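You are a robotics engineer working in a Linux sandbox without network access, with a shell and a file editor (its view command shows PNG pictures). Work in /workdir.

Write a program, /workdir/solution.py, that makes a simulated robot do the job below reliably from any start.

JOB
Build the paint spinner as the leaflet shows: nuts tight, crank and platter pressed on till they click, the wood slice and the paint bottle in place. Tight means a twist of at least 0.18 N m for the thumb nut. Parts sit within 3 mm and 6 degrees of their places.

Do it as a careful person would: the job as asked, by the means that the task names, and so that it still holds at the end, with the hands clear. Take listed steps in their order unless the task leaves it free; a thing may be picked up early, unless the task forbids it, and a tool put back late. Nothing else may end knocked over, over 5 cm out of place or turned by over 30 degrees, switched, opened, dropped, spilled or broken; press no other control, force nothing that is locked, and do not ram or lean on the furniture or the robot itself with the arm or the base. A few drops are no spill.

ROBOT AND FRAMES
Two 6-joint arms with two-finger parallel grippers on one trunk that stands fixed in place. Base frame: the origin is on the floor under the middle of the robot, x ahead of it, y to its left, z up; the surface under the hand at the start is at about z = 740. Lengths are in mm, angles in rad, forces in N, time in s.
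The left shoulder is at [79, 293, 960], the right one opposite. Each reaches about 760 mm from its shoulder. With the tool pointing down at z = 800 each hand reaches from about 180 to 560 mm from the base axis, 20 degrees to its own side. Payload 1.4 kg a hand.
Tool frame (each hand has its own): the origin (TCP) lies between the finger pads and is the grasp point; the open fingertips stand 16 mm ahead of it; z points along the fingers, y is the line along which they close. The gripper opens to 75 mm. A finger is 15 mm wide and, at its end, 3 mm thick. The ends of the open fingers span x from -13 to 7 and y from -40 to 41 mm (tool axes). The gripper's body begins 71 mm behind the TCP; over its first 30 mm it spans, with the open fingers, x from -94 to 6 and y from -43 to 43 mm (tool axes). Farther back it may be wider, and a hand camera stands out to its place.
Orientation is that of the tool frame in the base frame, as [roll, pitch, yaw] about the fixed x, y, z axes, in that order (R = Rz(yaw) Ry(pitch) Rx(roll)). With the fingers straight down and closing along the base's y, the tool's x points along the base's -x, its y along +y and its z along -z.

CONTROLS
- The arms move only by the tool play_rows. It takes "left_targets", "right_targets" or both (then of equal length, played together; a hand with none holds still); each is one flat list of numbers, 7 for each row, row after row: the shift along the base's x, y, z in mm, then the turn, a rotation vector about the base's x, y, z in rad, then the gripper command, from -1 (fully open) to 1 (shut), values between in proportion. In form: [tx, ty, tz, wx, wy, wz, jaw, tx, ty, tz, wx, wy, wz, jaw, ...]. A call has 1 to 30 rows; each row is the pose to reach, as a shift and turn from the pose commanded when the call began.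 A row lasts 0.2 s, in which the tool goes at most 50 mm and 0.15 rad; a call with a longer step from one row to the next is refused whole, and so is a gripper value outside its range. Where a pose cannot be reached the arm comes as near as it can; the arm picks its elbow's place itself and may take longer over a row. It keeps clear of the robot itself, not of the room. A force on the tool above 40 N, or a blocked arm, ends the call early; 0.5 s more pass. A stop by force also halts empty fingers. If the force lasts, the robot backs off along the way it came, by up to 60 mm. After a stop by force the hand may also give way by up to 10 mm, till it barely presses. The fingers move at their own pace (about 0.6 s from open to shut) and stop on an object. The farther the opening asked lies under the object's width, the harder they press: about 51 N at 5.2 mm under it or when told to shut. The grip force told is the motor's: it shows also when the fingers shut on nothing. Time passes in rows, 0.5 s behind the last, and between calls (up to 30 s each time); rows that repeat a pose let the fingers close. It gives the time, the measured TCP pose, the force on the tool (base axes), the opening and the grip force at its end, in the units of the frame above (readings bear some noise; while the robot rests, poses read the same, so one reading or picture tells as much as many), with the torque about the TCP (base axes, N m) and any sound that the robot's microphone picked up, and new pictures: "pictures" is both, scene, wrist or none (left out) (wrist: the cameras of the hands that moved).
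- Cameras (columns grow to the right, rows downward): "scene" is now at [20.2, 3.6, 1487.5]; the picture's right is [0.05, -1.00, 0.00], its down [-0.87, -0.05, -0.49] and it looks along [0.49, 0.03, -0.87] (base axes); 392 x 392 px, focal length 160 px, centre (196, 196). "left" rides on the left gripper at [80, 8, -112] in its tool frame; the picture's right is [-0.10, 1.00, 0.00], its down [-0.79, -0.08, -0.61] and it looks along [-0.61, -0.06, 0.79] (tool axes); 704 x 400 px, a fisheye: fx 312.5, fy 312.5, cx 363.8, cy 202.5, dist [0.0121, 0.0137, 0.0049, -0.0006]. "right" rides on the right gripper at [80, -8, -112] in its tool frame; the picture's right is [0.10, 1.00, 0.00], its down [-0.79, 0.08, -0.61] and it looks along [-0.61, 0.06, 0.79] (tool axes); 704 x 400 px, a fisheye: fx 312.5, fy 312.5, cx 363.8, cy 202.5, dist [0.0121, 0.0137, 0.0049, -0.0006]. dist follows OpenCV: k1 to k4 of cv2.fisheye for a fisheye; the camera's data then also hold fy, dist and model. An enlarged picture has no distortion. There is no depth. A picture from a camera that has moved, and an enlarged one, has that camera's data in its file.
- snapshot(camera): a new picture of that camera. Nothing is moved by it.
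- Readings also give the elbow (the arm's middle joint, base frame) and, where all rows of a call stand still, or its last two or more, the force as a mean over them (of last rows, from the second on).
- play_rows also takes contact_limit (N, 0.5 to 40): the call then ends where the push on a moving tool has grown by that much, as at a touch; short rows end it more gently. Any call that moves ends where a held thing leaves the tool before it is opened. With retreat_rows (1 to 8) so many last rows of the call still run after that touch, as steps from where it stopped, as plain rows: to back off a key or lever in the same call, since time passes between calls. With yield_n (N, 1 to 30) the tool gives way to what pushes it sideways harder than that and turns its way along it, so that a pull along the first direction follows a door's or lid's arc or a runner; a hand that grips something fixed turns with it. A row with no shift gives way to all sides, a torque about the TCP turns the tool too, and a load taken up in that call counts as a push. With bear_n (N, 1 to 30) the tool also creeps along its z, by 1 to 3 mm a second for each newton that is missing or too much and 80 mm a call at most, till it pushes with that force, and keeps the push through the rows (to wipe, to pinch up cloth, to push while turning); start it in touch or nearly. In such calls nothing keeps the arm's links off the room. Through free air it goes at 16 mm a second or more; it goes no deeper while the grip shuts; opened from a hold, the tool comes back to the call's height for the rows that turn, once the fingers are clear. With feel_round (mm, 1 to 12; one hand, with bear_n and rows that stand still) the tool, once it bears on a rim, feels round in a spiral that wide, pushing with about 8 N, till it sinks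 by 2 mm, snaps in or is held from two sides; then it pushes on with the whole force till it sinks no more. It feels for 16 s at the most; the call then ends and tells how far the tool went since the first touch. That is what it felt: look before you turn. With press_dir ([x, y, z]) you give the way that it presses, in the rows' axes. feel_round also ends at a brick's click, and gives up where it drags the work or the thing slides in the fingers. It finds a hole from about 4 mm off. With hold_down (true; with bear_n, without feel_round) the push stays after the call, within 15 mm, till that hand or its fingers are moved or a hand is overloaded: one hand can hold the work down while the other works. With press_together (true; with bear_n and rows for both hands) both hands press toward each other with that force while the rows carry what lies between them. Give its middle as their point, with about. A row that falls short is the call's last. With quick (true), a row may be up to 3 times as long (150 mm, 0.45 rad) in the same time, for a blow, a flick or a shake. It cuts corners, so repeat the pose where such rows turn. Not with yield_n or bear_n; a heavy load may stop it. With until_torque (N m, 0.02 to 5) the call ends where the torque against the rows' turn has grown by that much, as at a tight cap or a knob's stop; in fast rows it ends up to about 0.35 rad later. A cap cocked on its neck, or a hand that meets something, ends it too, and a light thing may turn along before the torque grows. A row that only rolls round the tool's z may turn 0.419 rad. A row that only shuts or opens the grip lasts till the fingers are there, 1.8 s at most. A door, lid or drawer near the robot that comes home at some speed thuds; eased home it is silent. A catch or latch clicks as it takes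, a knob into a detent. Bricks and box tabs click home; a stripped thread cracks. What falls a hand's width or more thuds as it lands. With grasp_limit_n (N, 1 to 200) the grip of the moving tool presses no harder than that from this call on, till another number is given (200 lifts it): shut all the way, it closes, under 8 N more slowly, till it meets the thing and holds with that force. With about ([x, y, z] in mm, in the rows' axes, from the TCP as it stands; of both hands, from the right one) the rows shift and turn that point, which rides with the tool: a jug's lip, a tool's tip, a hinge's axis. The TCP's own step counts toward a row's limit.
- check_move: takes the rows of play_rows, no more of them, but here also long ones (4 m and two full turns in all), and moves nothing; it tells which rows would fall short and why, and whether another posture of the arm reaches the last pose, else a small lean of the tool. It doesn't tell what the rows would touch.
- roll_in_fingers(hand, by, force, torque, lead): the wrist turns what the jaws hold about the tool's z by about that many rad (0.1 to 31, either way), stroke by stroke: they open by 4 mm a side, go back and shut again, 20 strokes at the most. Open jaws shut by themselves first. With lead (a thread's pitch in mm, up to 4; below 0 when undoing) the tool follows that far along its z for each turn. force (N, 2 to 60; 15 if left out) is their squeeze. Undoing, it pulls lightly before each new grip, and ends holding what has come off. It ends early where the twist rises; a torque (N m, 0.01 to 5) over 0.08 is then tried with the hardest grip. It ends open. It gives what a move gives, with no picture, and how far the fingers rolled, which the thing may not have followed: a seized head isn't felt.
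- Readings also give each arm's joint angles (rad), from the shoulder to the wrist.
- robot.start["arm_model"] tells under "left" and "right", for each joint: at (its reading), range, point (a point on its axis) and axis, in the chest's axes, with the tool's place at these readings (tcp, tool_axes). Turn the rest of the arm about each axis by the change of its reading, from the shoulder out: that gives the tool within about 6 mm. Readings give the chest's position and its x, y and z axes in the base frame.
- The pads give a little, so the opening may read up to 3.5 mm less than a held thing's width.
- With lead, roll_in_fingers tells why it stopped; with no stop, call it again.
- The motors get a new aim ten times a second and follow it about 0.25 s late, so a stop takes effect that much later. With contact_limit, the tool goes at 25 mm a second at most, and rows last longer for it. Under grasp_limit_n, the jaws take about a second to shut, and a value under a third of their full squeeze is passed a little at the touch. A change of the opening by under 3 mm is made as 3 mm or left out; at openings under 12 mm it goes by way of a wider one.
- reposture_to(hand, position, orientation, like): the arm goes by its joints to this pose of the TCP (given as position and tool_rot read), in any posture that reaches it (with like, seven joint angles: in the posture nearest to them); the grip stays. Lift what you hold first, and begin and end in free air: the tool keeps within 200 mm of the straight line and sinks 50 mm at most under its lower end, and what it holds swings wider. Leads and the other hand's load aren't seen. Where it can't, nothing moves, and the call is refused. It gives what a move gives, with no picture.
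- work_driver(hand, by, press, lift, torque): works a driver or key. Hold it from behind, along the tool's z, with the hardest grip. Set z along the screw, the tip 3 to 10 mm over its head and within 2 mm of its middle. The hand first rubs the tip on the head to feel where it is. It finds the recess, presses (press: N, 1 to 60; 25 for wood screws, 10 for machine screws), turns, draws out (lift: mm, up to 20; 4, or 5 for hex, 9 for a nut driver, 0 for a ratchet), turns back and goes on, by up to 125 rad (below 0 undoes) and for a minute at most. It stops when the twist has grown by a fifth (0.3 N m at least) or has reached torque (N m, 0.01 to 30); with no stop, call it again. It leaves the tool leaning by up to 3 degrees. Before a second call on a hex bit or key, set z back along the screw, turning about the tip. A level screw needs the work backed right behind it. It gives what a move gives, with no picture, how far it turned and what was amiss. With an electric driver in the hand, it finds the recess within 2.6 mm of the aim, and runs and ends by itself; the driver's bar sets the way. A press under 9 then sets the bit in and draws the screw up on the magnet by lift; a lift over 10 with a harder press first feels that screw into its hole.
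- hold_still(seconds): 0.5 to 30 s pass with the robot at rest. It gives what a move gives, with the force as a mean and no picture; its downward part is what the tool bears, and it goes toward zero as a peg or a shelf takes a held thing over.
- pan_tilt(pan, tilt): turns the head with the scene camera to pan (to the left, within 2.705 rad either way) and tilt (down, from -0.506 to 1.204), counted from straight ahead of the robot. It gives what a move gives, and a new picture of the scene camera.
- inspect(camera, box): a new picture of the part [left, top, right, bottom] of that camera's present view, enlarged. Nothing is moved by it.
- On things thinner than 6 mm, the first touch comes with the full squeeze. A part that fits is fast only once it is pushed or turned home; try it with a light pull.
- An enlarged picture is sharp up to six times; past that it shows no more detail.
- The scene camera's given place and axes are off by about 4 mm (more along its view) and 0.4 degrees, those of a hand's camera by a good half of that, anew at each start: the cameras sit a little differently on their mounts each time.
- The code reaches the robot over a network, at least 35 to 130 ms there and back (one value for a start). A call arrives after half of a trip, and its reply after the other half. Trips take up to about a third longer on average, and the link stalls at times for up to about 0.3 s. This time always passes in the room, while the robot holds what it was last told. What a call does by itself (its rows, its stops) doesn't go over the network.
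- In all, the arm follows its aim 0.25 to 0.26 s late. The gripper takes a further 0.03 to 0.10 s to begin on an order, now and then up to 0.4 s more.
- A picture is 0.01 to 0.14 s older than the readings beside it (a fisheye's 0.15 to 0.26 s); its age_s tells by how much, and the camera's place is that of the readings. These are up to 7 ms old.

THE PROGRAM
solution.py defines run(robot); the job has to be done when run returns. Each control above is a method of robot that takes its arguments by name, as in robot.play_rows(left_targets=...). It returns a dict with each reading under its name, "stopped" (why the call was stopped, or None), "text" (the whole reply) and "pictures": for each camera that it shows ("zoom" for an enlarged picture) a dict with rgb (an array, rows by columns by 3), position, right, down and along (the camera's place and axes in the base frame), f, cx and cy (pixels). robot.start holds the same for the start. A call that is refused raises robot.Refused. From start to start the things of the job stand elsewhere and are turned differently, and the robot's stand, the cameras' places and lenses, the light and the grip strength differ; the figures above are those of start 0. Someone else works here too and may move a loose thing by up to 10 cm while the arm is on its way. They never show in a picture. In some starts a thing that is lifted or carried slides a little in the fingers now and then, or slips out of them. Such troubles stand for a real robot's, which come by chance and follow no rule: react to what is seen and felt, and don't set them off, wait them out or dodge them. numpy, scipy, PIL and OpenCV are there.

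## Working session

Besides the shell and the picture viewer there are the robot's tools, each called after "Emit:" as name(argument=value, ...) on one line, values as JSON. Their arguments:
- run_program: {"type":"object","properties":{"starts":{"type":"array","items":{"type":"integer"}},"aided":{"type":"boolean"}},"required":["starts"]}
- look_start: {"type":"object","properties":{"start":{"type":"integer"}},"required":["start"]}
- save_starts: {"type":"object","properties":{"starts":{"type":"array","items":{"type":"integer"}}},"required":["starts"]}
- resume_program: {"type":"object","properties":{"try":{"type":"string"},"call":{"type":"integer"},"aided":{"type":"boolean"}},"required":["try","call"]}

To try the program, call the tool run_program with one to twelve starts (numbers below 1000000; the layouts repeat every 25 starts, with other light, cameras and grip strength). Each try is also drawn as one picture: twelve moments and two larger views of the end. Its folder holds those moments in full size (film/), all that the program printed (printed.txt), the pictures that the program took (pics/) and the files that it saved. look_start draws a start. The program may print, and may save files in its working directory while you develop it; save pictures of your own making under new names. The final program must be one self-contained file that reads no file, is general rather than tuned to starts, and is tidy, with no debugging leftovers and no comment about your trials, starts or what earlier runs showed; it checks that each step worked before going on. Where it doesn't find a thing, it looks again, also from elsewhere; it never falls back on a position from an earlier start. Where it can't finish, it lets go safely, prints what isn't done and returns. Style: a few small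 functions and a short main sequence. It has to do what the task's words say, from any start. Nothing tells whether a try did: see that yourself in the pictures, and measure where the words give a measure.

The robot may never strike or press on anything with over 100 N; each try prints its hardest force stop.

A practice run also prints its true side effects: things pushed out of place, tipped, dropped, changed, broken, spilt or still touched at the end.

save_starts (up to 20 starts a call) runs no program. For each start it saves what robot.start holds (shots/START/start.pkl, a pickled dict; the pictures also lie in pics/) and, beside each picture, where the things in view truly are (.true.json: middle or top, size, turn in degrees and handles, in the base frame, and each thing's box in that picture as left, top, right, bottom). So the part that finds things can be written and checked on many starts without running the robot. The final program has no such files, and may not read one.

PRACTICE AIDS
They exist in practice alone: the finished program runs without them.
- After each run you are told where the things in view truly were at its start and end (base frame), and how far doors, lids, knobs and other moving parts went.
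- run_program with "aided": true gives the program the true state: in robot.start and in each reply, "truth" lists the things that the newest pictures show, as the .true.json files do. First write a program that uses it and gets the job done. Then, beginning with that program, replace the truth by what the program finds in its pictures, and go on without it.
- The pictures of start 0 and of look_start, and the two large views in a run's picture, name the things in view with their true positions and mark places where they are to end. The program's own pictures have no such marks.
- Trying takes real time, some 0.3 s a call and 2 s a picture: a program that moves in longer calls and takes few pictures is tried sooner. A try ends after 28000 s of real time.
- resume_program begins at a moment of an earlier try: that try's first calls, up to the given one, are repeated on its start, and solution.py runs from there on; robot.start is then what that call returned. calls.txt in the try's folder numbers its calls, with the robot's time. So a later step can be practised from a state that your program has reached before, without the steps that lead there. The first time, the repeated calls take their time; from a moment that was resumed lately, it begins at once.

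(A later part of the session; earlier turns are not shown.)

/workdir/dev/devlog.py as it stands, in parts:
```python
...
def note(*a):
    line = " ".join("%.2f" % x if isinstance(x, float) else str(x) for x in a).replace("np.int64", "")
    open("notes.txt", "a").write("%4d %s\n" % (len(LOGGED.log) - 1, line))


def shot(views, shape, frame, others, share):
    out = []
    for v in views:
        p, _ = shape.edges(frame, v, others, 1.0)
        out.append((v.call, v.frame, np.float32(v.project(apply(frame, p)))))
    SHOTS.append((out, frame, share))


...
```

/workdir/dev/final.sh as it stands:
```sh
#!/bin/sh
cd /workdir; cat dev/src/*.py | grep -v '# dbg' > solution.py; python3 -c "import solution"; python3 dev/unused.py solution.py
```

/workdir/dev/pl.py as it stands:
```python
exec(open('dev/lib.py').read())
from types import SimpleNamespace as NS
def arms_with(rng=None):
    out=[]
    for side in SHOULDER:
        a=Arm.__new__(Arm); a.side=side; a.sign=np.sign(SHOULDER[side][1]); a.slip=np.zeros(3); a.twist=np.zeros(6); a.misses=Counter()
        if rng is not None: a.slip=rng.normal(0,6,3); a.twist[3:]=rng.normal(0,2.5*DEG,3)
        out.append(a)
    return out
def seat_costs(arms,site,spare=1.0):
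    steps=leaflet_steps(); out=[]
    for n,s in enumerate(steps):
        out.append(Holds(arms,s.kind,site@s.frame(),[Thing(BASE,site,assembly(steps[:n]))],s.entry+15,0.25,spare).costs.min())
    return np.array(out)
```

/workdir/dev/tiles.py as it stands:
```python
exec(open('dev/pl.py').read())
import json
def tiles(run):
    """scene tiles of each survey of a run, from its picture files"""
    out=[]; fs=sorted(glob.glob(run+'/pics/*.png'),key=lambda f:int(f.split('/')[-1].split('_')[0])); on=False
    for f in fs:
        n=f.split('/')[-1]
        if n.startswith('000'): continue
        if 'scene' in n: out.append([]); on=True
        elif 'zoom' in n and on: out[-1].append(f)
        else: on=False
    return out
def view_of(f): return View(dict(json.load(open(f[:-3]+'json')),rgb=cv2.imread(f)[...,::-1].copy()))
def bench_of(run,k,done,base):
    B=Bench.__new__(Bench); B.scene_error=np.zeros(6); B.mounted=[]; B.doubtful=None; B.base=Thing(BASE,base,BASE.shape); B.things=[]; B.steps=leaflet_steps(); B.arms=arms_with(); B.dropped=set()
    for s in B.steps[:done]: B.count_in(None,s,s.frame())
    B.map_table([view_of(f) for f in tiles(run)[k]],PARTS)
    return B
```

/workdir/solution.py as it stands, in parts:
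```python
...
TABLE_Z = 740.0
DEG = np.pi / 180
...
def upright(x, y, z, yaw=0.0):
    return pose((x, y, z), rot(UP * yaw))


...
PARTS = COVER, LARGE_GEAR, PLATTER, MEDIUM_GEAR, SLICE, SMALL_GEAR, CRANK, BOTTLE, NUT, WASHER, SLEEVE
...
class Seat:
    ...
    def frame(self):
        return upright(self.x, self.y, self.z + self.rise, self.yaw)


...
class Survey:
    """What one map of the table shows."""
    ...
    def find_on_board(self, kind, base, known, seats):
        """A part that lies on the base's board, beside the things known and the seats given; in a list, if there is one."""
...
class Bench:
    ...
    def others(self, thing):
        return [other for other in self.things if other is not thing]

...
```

```bash
cd /workdir; dev/final.sh; awk 'length>128{print FNR": "$0}' solution.py; grep -c "dbg\|note(\|shot(" solution.py; cat > /tmp/a.py <<'E'
exec(open('dev/tiles.py').read())
CASES=[('runs/034_start226',1,0,upright(383,82,TABLE_Z,-90*DEG)),('runs/034_start234',2,8,upright(416,-39,TABLE_Z,-97*DEG)),('runs/034_start230',4,15,upright(391,116,TABLE_Z,-123*DEG)),('runs/034_start235',2,5,upright(404,-32,TABLE_Z,-95*DEG))]
for run,k,done,base in CASES[int(sys.argv[1])::2]:
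    B=bench_of(run,k,done,base); s=Survey(B.table); t=time.time()
    hits=[(kind.name,x.kind.fallen,x.frame[:2,3]) for kind in PARTS for x in s.find_on_board(kind,B.base,B.others(B.base),[q for q in B.steps if q in B.mounted or q.kind is kind])]
    print(run,len(B.things),'false sightings:',hits,'%.0f s'%(time.time()-t),flush=True)
E
(timeout 100 python /tmp/a.py 0 > /tmp/a0.txt 2>&1 & timeout 100 python /tmp/a.py 1 > /tmp/a1.txt 2>&1; wait); cat /tmp/a0.txt /tmp/a1.txt
```

```text
unused def run
undefined set()
205 [(31, 'tighten'), (30, 'matches'), (22, 'plan_tumble'), (22, 'mount'), (22, 'locate'), (22, 'candidates'), (20, 'put_down'), (20, 'press_home'), (20, 'play'), (20, 'fit_part'), (19, 'slant_on'), (19, 'refine')]
no docstring: ['base_shape', 'nut_shape', 'run', 'hides', 'hides']
0
```

```bash
cd /workdir; cp solution.py dev/solution_037.py; cp -r dev/src dev/src_037; (nohup nice -n 19 sh -c 'python /tmp/a.py 0; python /tmp/a.py 1' > /tmp/fp.txt 2>&1 &)
```

```text
(no output)
```

Emit:
run_program(starts=[236,238,241,244,247,249,251,253,255,259])

```text
start 236: the program ran to its end; ended at 1647 s after 938 calls; force stops 0; side effects: none; picture: runs/037_start236/film.png
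truly, at the start (base frame, mm): spinner base middle [466.0, 29.0, 770.0], turned -83.0 degrees; thick washer middle [593.0, 219.0, 744.0], turned 79.0 degrees; large gear middle [497.0, 384.0, 759.0], turned 117.0 degrees; thick washer middle [274.0, 162.0, 744.0], turned -2.0 degrees; medium gear middle [358.0, 494.0, 750.0], turned -164.0 degrees; thick washer middle [578.0, 275.0, 744.0], turned 101.0 degrees; small gear middle [728.0, 372.0, 759.0], turned -63.0 degrees; spacer sleeve middle [625.0, 84.0, 751.0], turned 36.0 degrees; spacer sleeve middle [583.0, 101.0, 751.0], turned 133.0 degrees; gear cover middle [320.0, -59.0, 746.0], turned -89.0 degrees; splash guard middle [380.0, -469.0, 757.0], turned -92.0 degrees; bare wood slice middle [418.0, -187.0, 748.0], turned -18.0 degrees; paint dropper bottle middle [592.0, 11.0, 779.0], turned 23.0 degrees; thumb nut middle [575.0, -394.0, 746.0], turned 17.0 degrees; thumb nut middle [538.0, -177.0, 746.0], turned -178.0 degrees; crank middle [605.0, -200.0, 759.0], turned -104.0 degrees
truly, at the end (base frame, mm): spinner base middle [389.0, 36.0, 770.0], turned -83.0 degrees; thick washer middle [400.0, -11.0, 762.0], turned 39.0 degrees; large gear middle [387.0, 96.0, 785.0], turned 67.0 degrees; medium gear middle [395.0, 30.0, 776.0], turned 95.0 degrees; small gear middle [400.0, -11.0, 785.0], turned -121.0 degrees; spacer sleeve middle [408.0, -84.0, 769.0], turned 5.0 degrees; gear cover middle [394.0, 37.0, 786.0], turned -84.0 degrees; splash guard middle [400.0, -11.0, 805.0], turned -6.0 degrees; bare wood slice middle [400.0, -11.0, 818.0], turned 108.0 degrees; paint dropper bottle middle [360.0, -80.0, 785.0], turned 21.0 degrees; thumb nut middle [380.0, 158.0, 794.0], turned 66.0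 degrees; thumb nut middle [408.0, -85.0, 794.0], turned 112.0 degrees; crank middle [389.0, 85.0, 814.0], turned -83.0 degrees; platter middle [400.0, -11.0, 805.0], turned -54.0 degrees
The paint spinner is built.

start 238: the program ran to its end; ended at 1692 s after 948 calls; force stops 0; side effects: none; picture: runs/037_start238/film.png
truly, at the start (base frame, mm): spinner base middle [455.0, 78.0, 770.0], turned -94.0 degrees; thick washer middle [302.0, 358.0, 744.0], turned 40.0 degrees; large gear middle [526.0, 306.0, 759.0], turned 108.0 degrees; thick washer middle [274.0, 461.0, 744.0], turned -73.0 degrees; medium gear middle [641.0, 397.0, 750.0], turned -4.0 degrees; thick washer middle [319.0, 299.0, 744.0], turned 174.0 degrees; small gear middle [462.0, 410.0, 759.0], turned 92.0 degrees; spacer sleeve middle [360.0, 366.0, 751.0], turned 15.0 degrees; spacer sleeve middle [482.0, 500.0, 751.0], turned -12.0 degrees; gear cover middle [301.0, 121.0, 746.0], turned -108.0 degrees; splash guard middle [492.0, -172.0, 757.0], turned -100.0 degrees; bare wood slice middle [288.0, -174.0, 748.0], turned -144.0 degrees; paint dropper bottle middle [496.0, -286.0, 779.0], turned -112.0 degrees; thumb nut middle [609.0, -141.0, 746.0], turned 59.0 degrees; thumb nut middle [352.0, -149.0, 746.0], turned 90.0 degrees; crank middle [330.0, -320.0, 759.0], turned -39.0 degrees
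truly, at the end (base frame, mm): spinner base middle [423.0, 80.0, 770.0], turned -105.0 degrees; large gear middle [443.0, 136.0, 785.0], turned 75.0 degrees; medium gear middle [426.0, 72.0, 776.0], turned -104.0 degrees; spacer sleeve middle [396.0, -39.0, 769.0], turned -67.0 degrees; gear cover middle [428.0, 79.0, 786.0], turned -105.0 degrees; splash guard middle [416.0, 31.0, 805.0], turned -134.0 degrees; bare wood slice middle [417.0, 32.0, 818.0], turned 83.0 degrees; paint dropper bottle middle [354.0, -18.0, 785.0], turned -94.0 degrees; thumb nut middle [397.0, -40.0, 794.0], turned 63.0 degrees; thumb nut middle [459.0, 196.0, 794.0], turned -150.0 degrees; crank middle [440.0, 126.0, 814.0], turned -105.0 degrees; platter middle [416.0, 31.0, 805.0], turned -51.0 degrees
Setback: the medium gear is not where it was
The paint spinner is built.

start 241: the program ran to its end; ended at 1730 s after 1026 calls; force stops 0; side effects: none; picture: runs/037_start241/film.png
truly, at the start (base frame, mm): spinner base middle [474.0, -45.0, 770.0], turned -91.0 degrees; thick washer middle [253.0, 3.0, 744.0], turned 178.0 degrees; large gear middle [282.0, 291.0, 759.0], turned -89.0 degrees; thick washer middle [610.0, -5.0, 744.0], turned -101.0 degrees; medium gear middle [398.0, 191.0, 750.0], turned 53.0 degrees; thick washer middle [269.0, 193.0, 744.0], turned 132.0 degrees; small gear middle [492.0, 269.0, 759.0], turned -123.0 degrees; spacer sleeve middle [661.0, 138.0, 751.0], turned -5.0 degrees; spacer sleeve middle [422.0, 345.0, 751.0], turned -172.0 degrees; gear cover middle [333.0, -27.0, 746.0], turned -77.0 degrees; splash guard middle [411.0, -393.0, 757.0], turned 177.0 degrees; bare wood slice middle [625.0, -353.0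, 748.0], turned 106.0 degrees; paint dropper bottle middle [306.0, -557.0, 779.0], turned 23.0 degrees; thumb nut middle [480.0, -254.0, 746.0], turned 112.0 degrees; crank middle [318.0, -212.0, 759.0], turned 138.0 degrees; platter middle [608.0, -219.0, 750.0], turned -171.0 degrees
truly, at the end (base frame, mm): spinner base middle [415.0, -27.0, 770.0], turned -96.0 degrees; large gear middle [426.0, 32.0, 785.0], turned 146.0 degrees; medium gear middle [419.0, -34.0, 776.0], turned -98.0 degrees; small gear middle [414.0, -76.0, 785.0], turned -165.0 degrees; spacer sleeve middle [406.0, -149.0, 769.0], turned -18.0 degrees; gear cover middle [420.0, -28.0, 786.0], turned -97.0 degrees; splash guard middle [415.0, -77.0, 805.0], turned -111.0 degrees; bare wood slice middle [414.0, -77.0, 818.0], turned -177.0 degrees; paint dropper bottle middle [361.0, -133.0, 785.0], turned 94.0 degrees; thumb nut middle [433.0, 94.0, 794.0], turned 130.0 degrees; thumb nut middle [407.0, -149.0, 794.0], turned -117.0 degrees; crank middle [425.0, 21.0, 814.0], turned -98.0 degrees
The paint spinner is built.

start 244: the program ran to its end; ended at 1561 s after 918 calls; force stops 0; side effects: none; picture: runs/037_start244/film.png
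truly, at the start (base frame, mm): spinner base middle [451.0, 83.0, 770.0], turned -82.0 degrees; thick washer middle [409.0, 459.0, 744.0], turned 114.0 degrees; large gear middle [554.0, 357.0, 759.0], turned -176.0 degrees; thick washer middle [302.0, 239.0, 744.0], turned -162.0 degrees; medium gear middle [309.0, 351.0, 750.0], turned -75.0 degrees; thick washer middle [383.0, 548.0, 744.0], turned -131.0 degrees; small gear middle [619.0, 64.0, 759.0], turned 175.0 degrees; spacer sleeve middle [607.0, 126.0, 751.0], turned 0.0 degrees; spacer sleeve middle [467.0, 329.0, 751.0], turned -153.0 degrees; gear cover middle [284.0, 40.0, 746.0], turned -86.0 degrees; splash guard middle [579.0, -191.0, 757.0], turned -98.0 degrees; bare wood slice middle [406.0, -139.0, 748.0], turned 165.0 degrees; paint dropper bottle middle [531.0, -326.0, 779.0], turned 77.0 degrees; thumb nut middle [318.0, -159.0, 746.0], turned -125.0 degrees; thumb nut middle [291.0, -213.0, 746.0], turned -6.0 degrees; crank middle [457.0, -326.0, 759.0], turned -70.0 degrees
truly, at the end (base frame, mm): spinner base middle [404.0, 90.0, 770.0], turned -96.0 degrees; large gear middle [415.0, 149.0, 785.0], turned 86.0 degrees; medium gear middle [409.0, 83.0, 776.0], turned -146.0 degrees; spacer sleeve middle [397.0, -31.0, 769.0], turned -42.0 degrees; gear cover middle [409.0, 90.0, 786.0], turned -96.0 degrees; splash guard middle [405.0, 42.0, 805.0], turned -67.0 degrees; bare wood slice middle [405.0, 41.0, 818.0], turned -67.0 degrees; paint dropper bottle middle [351.0, -17.0, 785.0], turned 102.0 degrees; thumb nut middle [421.0, 211.0, 794.0], turned 8.0 degrees; thumb nut middle [397.0, -32.0, 794.0], turned 36.0 degrees; crank middle [414.0, 138.0, 814.0], turned -96.0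 degrees; platter middle [404.0, 41.0, 805.0], turned -94.0 degrees
The paint spinner is built.

start 247: the program ran to its end; ended at 1785 s after 1046 calls; force stops 0; side effects: none; picture: runs/037_start247/film.png
truly, at the start (base frame, mm): spinner base middle [559.0, -213.0, 770.0], turned -12.0 degrees; thick washer middle [341.0, 7.0, 744.0], turned -39.0 degrees; large gear middle [475.0, -31.0, 759.0], turned 59.0 degrees; thick washer middle [631.0, 256.0, 744.0], turned -160.0 degrees; medium gear middle [558.0, 128.0, 750.0], turned -68.0 degrees; thick washer middle [377.0, 269.0, 744.0], turned -133.0 degrees; small gear middle [659.0, 31.0, 759.0], turned -78.0 degrees; spacer sleeve middle [446.0, 81.0, 751.0], turned 108.0 degrees; spacer sleeve middle [594.0, 11.0, 751.0], turned 103.0 degrees; gear cover middle [375.0, -160.0, 746.0], turned -90.0 degrees; splash guard middle [654.0, -537.0, 757.0], turned 144.0 degrees; bare wood slice middle [427.0, -608.0, 748.0], turned -136.0 degrees; paint dropper bottle middle [536.0, -402.0, 779.0], turned -123.0 degrees; thumb nut middle [315.0, -391.0, 746.0], turned 103.0 degrees; thumb nut middle [483.0, -480.0, 746.0], turned -41.0 degrees; crank middle [314.0, -243.0, 759.0], turned 71.0 degrees
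truly, at the end (base frame, mm): spinner base middle [418.0, -193.0, 770.0], turned -52.0 degrees; large gear middle [386.0, -142.0, 785.0], turned 114.0 degrees; medium gear middle [426.0, -195.0, 776.0], turned -105.0 degrees; small gear middle [452.0, -229.0, 785.0], turned -123.0 degrees; spacer sleeve middle [348.0, -93.0, 769.0], turned -66.0 degrees; spacer sleeve middle [497.0, -287.0, 769.0], turned 65.0 degrees; gear cover middle [422.0, -190.0, 786.0], turned -52.0 degrees; splash guard middle [452.0, -228.0, 805.0], turned -164.0 degrees; bare wood slice middle [452.0, -228.0, 818.0], turned -37.0 degrees; paint dropper bottle middle [452.0, -307.0, 785.0], turned -155.0 degrees; thumb nut middle [348.0, -93.0, 794.0], turned 141.0 degrees; thumb nut middle [497.0, -287.0, 794.0], turned -65.0 degrees; crank middle [393.0, -151.0, 814.0], turned -52.0 degrees; platter middle [452.0, -229.0, 805.0], turned 32.0 degrees
The paint spinner is built.

start 249: the program ran to its end; ended at 1831 s after 1049 calls; force stops 0; side effects: none; picture: runs/037_start249/film.png
truly, at the start (base frame, mm): spinner base middle [489.0, -13.0, 770.0], turned -92.0 degrees; thick washer middle [383.0, 239.0, 744.0], turned -44.0 degrees; large gear middle [491.0, 207.0, 759.0], turned -47.0 degrees; thick washer middle [256.0, -46.0, 744.0], turned 152.0 degrees; medium gear middle [461.0, 367.0, 750.0], turned 51.0 degrees; thick washer middle [382.0, 288.0, 744.0], turned 87.0 degrees; small gear middle [627.0, 64.0, 759.0], turned -11.0 degrees; spacer sleeve middle [678.0, 392.0, 751.0], turned 175.0 degrees; spacer sleeve middle [680.0, 223.0, 751.0], turned -103.0 degrees; gear cover middle [337.0, -16.0, 746.0], turned -98.0 degrees;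 splash guard middle [320.0, -227.0, 757.0], turned 0.0 degrees; bare wood slice middle [665.0, -459.0, 748.0], turned 18.0 degrees; paint dropper bottle middle [427.0, -395.0, 779.0], turned -5.0 degrees; thumb nut middle [528.0, -349.0, 746.0], turned -5.0 degrees; thumb nut middle [263.0, -376.0, 746.0], turned -151.0 degrees; crank middle [613.0, -152.0, 759.0], turned 35.0 degrees
truly, at the end (base frame, mm): spinner base middle [414.0, -20.0, 770.0], turned -94.0 degrees; large gear middle [423.0, 40.0, 785.0], turned -154.0 degrees; medium gear middle [419.0, -27.0, 776.0], turned -13.0 degrees; small gear middle [417.0, -69.0, 785.0], turned -65.0 degrees; spacer sleeve middle [411.0, -142.0, 769.0], turned 168.0 degrees; gear cover middle [419.0, -21.0, 786.0], turned -94.0 degrees; splash guard middle [417.0, -69.0, 805.0], turned -3.0 degrees; bare wood slice middle [417.0, -69.0, 818.0], turned 88.0 degrees; paint dropper bottle middle [365.0, -128.0, 785.0], turned 44.0 degrees; thumb nut middle [427.0, 102.0, 794.0], turned 11.0 degrees; thumb nut middle [411.0, -142.0, 794.0], turned -108.0 degrees; crank middle [422.0, 29.0, 814.0], turned -97.0 degrees; platter middle [417.0, -69.0, 805.0], turned 69.0 degrees
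Setback: the fingers do not get round the thumb nut
The paint spinner is built.

start 251: the program ran to its end; ended at 1640 s after 956 calls; force stops 0; side effects: none; picture: runs/037_start251/film.png
truly, at the start (base frame, mm): spinner base middle [470.0, 40.0, 770.0], turned -90.0 degrees; thick washer middle [581.0, 229.0, 744.0], turned 62.0 degrees; large gear middle [536.0, 327.0, 759.0], turned -133.0 degrees; thick washer middle [277.0, 42.0, 744.0], turned 75.0 degrees; medium gear middle [422.0, 333.0, 750.0], turned -171.0 degrees; thick washer middle [279.0, 236.0, 744.0], turned -171.0 degrees; small gear middle [267.0, 107.0, 759.0], turned -79.0 degrees; spacer sleeve middle [343.0, 278.0, 751.0], turned 26.0 degrees; spacer sleeve middle [626.0, 78.0, 751.0], turned 5.0 degrees; gear cover middle [363.0, 70.0, 746.0], turned 90.0 degrees; splash guard middle [535.0, -233.0, 757.0], turned -59.0 degrees; bare wood slice middle [326.0, -120.0, 748.0], turned 169.0 degrees; paint dropper bottle middle [412.0, -372.0, 779.0], turned 141.0 degrees; thumb nut middle [284.0, -251.0, 746.0], turned -150.0 degrees; thumb nut middle [497.0, -452.0, 746.0], turned 84.0 degrees; crank middle [278.0, -437.0, 759.0], turned 95.0 degrees
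truly, at the end (base frame, mm): spinner base middle [393.0, 85.0, 770.0], turned -92.0 degrees; thick washer middle [396.0, 36.0, 762.0], turned 13.0 degrees; large gear middle [400.0, 145.0, 785.0], turned 131.0 degrees; medium gear middle [398.0, 79.0, 776.0], turned 145.0 degrees; spacer sleeve middle [394.0, -37.0, 769.0], turned -9.0 degrees; gear cover middle [398.0, 85.0, 786.0], turned -92.0 degrees; splash guard middle [396.0, 37.0, 805.0], turned -46.0 degrees; bare wood slice middle [396.0, 37.0, 818.0], turned -177.0 degrees; paint dropper bottle middle [347.0, -25.0, 785.0], turned -171.0 degrees; thumb nut middle [401.0, 207.0, 794.0], turned -79.0 degrees; thumb nut middle [394.0, -37.0, 794.0], turned 73.0 degrees; crank middle [400.0, 134.0, 814.0], turned -92.0 degrees; platter middle [397.0, 36.0, 805.0], turned 0.0 degrees
The paint spinner is built.

start 253: the program ran to its end; ended at 1719 s after 956 calls; force stops 0; side effects: none; picture: runs/037_start253/film.png
truly, at the start (base frame, mm): spinner base middle [628.0, -23.0, 770.0], turned -97.0 degrees; thick washer middle [501.0, 168.0, 744.0], turned 1.0 degrees; large gear middle [675.0, 269.0, 759.0], turned 83.0 degrees; thick washer middle [562.0, 393.0, 744.0], turned -118.0 degrees; medium gear middle [565.0, 172.0, 750.0], turned -82.0 degrees; thick washer middle [715.0, 352.0, 744.0], turned -38.0 degrees; small gear middle [535.0, 295.0, 759.0], turned 107.0 degrees; spacer sleeve middle [409.0, 246.0, 751.0], turned -54.0 degrees; gear cover middle [441.0, -17.0, 746.0], turned 111.0 degrees; splash guard middle [657.0, -272.0, 757.0], turned 143.0 degrees; bare wood slice middle [542.0, -501.0, 748.0], turned -3.0 degrees; paint dropper bottle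 middle [443.0, -307.0, 779.0], turned 138.0 degrees; thumb nut middle [588.0, -403.0, 746.0], turned -134.0 degrees; thumb nut middle [603.0, -516.0, 746.0], turned 173.0 degrees; crank middle [448.0, -405.0, 759.0], turned -62.0 degrees; platter middle [517.0, -294.0, 750.0], turned 168.0 degrees
truly, at the end (base frame, mm): spinner base middle [412.0, -23.0, 770.0], turned -90.0 degrees; large gear middle [418.0, 37.0, 785.0], turned 40.0 degrees; medium gear middle [417.0, -29.0, 776.0], turned -112.0 degrees; small gear middle [417.0, -71.0, 785.0], turned 51.0 degrees; spacer sleeve middle [416.0, -144.0, 769.0], turned 107.0 degrees; gear cover middle [417.0, -24.0, 786.0], turned -90.0 degrees; splash guard middle [417.0, -72.0, 805.0], turned 143.0 degrees; bare wood slice middle [418.0, -71.0, 818.0], turned 39.0 degrees; paint dropper bottle middle [369.0, -134.0, 785.0], turned 176.0 degrees; thumb nut middle [418.0, 99.0, 794.0], turned -103.0 degrees; thumb nut middle [416.0, -145.0, 794.0], turned -166.0 degrees; crank middle [418.0, 26.0, 814.0], turned -89.0 degrees; platter middle [417.0, -71.0, 805.0], turned -148.0 degrees
The paint spinner is built.

start 255: the program ran to its end; ended at 1843 s after 1081 calls; force stops 0; side effects: none; picture: runs/037_start255/film.png
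truly, at the start (base frame, mm): spinner base middle [507.0, 73.0, 770.0], turned -93.0 degrees; thick washer middle [501.0, 282.0, 744.0], turned -132.0 degrees; large gear middle [380.0, 405.0, 759.0], turned -92.0 degrees; thick washer middle [455.0, 446.0, 744.0], turned 167.0 degrees; medium gear middle [313.0, 281.0, 750.0], turned -119.0 degrees; thick washer middle [299.0, 416.0, 744.0], turned 94.0 degrees; small gear middle [398.0, 294.0, 759.0], turned 37.0 degrees; spacer sleeve middle [606.0, 339.0, 751.0], turned 179.0 degrees; spacer sleeve middle [211.0, 307.0, 751.0], turned -121.0 degrees; gear cover middle [383.0, 84.0, 746.0], turned -92.0 degrees; splash guard middle [467.0, -167.0, 757.0], turned -88.0 degrees; bare wood slice middle [332.0, -147.0, 748.0], turned -127.0 degrees; paint dropper bottle middle [508.0, -346.0, 779.0], turned -83.0 degrees; thumb nut middle [225.0, -117.0, 746.0], turned 172.0 degrees; thumb nut middle [249.0, -229.0, 746.0], turned -98.0 degrees; crank middle [233.0, -172.0, 759.0], turned -4.0 degrees
truly, at the end (base frame, mm): spinner base middle [389.0, 61.0, 770.0], turned -87.0 degrees; large gear middle [392.0, 121.0, 785.0], turned -161.0 degrees; medium gear middle [395.0, 55.0, 776.0], turned 171.0 degrees; spacer sleeve middle [400.0, -60.0, 769.0], turned 116.0 degrees; gear cover middle [394.0, 60.0, 786.0], turned -87.0 degrees; splash guard middle [397.0, 12.0, 805.0], turned -108.0 degrees; bare wood slice middle [397.0, 14.0, 818.0], turned 159.0 degrees; paint dropper bottle middle [352.0, -52.0, 785.0], turned -31.0 degrees; thumb nut middle [388.0, 183.0, 794.0], turned 169.0 degrees; thumb nut middle [400.0, -61.0, 794.0], turned 161.0 degrees; crank middle [392.0, 110.0, 814.0], turned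 -87.0 degrees; platter middle [397.0, 13.0, 805.0], turned -61.0 degrees
Setback: the large gear is not in the hand as it was
Setback: the cover does not sit well
The paint spinner is built.

start 259: the program ran to its end; ended at 3786 s after 2157 calls; force stops 1, the hardest at 41 N; side effects: none; picture: runs/037_start259/film.png
truly, at the start (base frame, mm): spinner base middle [485.0, -93.0, 770.0], turned -97.0 degrees; thick washer middle [325.0, -208.0, 744.0], turned -136.0 degrees; large gear middle [519.0, 408.0, 759.0], turned -148.0 degrees; thick washer middle [403.0, 292.0, 744.0], turned 111.0 degrees; medium gear middle [311.0, 267.0, 750.0], turned -97.0 degrees; thick washer middle [549.0, 140.0, 744.0], turned 50.0 degrees; small gear middle [589.0, 208.0, 759.0], turned -152.0 degrees; spacer sleeve middle [660.0, 57.0, 751.0], turned -26.0 degrees; spacer sleeve middle [377.0, 158.0, 751.0], turned 167.0 degrees; gear cover middle [318.0, -10.0, 746.0], turned -97.0 degrees; splash guard middle [518.0, -391.0, 757.0], turned -116.0 degrees; bare wood slice middle [289.0, -525.0, 748.0], turned -116.0 degrees; paint dropper bottle middle [638.0, -351.0, 779.0], turned 88.0 degrees; thumb nut middle [480.0, -285.0, 746.0], turned 82.0 degrees; thumb nut middle [350.0, -290.0, 746.0], turned 58.0 degrees; crank middle [324.0, -360.0, 759.0], turned 85.0 degrees
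truly, at the end (base frame, mm): spinner base middle [411.0, -35.0, 770.0], turned -98.0 degrees; large gear middle [425.0, 24.0, 785.0], turned 97.0 degrees; medium gear middle [415.0, -42.0, 776.0], turned -149.0 degrees; small gear middle [355.0, -38.0, 773.0], turned 49.0 degrees; spacer sleeve middle [398.0, -156.0, 769.0], turned -82.0 degrees; gear cover middle [416.0, -36.0, 786.0], turned -99.0 degrees; splash guard middle [410.0, -84.0, 805.0], turned -81.0 degrees; bare wood slice middle [289.0, -525.0, 748.0], turned -116.0 degrees; paint dropper bottle middle [638.0, -351.0, 779.0], turned 88.0 degrees; thumb nut middle [434.0, 85.0, 794.0], turned 97.0 degrees; thumb nut middle [398.0, -156.0, 794.0], turned 65.0 degrees; crank middle [424.0, 13.0, 814.0], turned -98.0 degrees; platter middle [417.0, -80.0, 802.0], turned 90.0 degrees
Setback: stopped in row 4 (right hand): the held thing left the tool; the commanded pose is now the measured one
Setback: the splash guard does not go onto its seat
Setback: the splash guard does not go onto its seat
Setback: the splash guard does not go onto its seat
Setback: the splash guard does not go onto its seat
Setback: the splash guard does not go onto its seat
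Setback: the platter does not sit well
Setback: the platter does not sit well
Setback: no platter is to be seen
Setback: no platter is to be seen
Setback: no platter is to be seen
Setback: the platter is not to be seen on its seat
Setback: stopped in row 4 (right hand): the force on the tool passed its limit at 41 N (the readings are from after the stop); the commanded pose is now the measured one
Setback: the platter is not to be seen on its seat
Setback: the platter is not to be seen on its seat
Setback: the platter is not to be seen on its seat
Setback: the platter is not to be seen on its seat
Setback: the platter is not to be seen on its seat
Setback: the platter is not to be seen on its seat
Setback: the platter is not to be seen on its seat
Not finished: the platter is not to be seen on its seat. Not fitted: wood slice, paint bottle.
```

```bash
cd /workdir; cmp solution.py runs/037_start259/solution.py && echo same as tested; cat /tmp/fp.txt
```

```text
same as tested
runs/034_start226 18 false sightings: [('washer', True, array([399.09, -42.94]))] 316 s
runs/034_start230 3 false sightings: [] 167 s
runs/034_start234 10 false sightings: [] 176 s
runs/034_start235 13 false sightings: [('washer', True, array([ 405.65, -161.9 ]))] 103 s
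```

View /workdir/runs/037_start259/film.png

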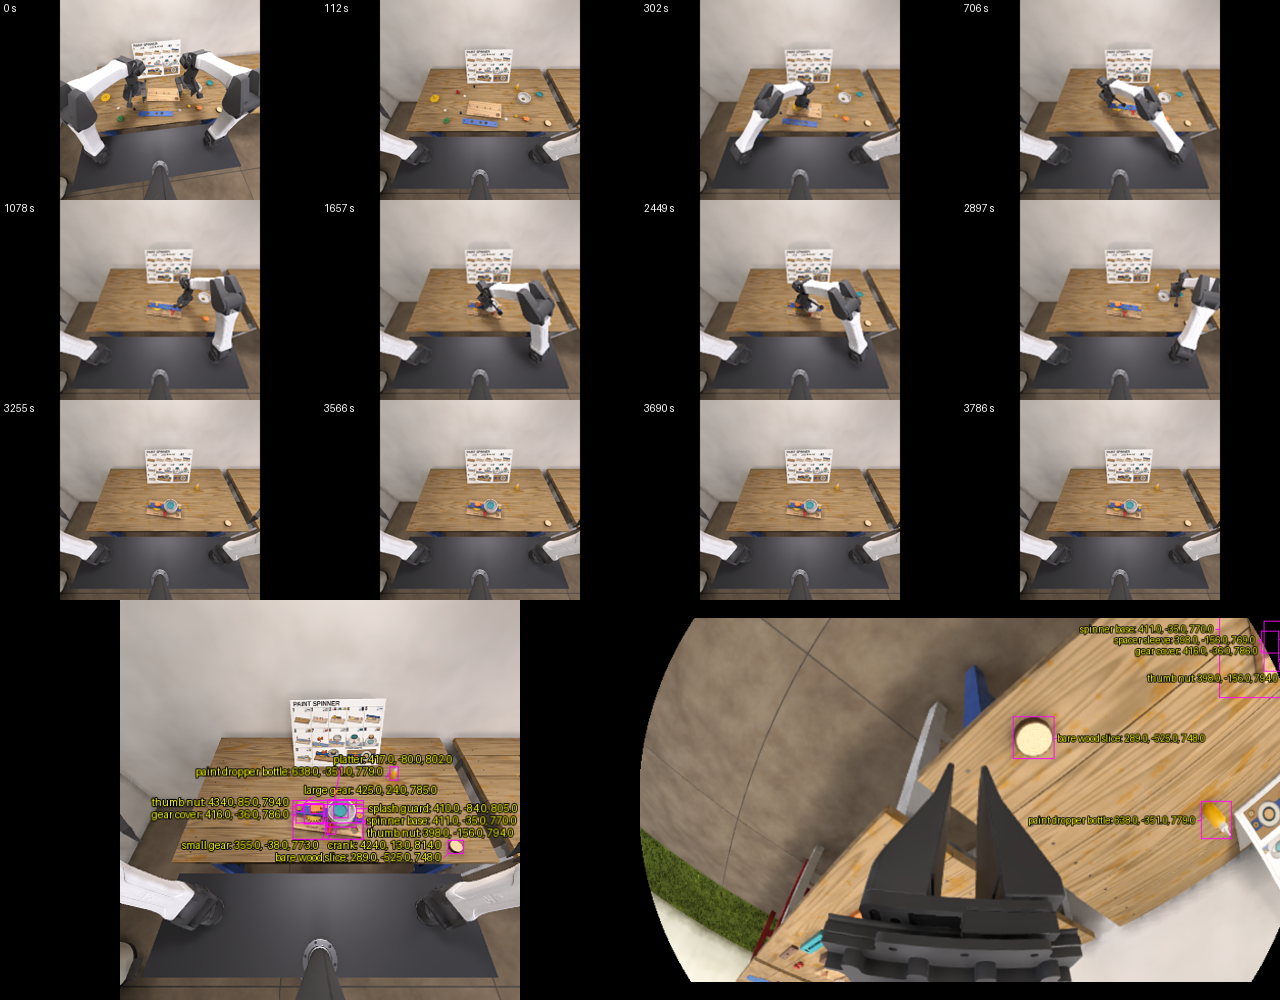

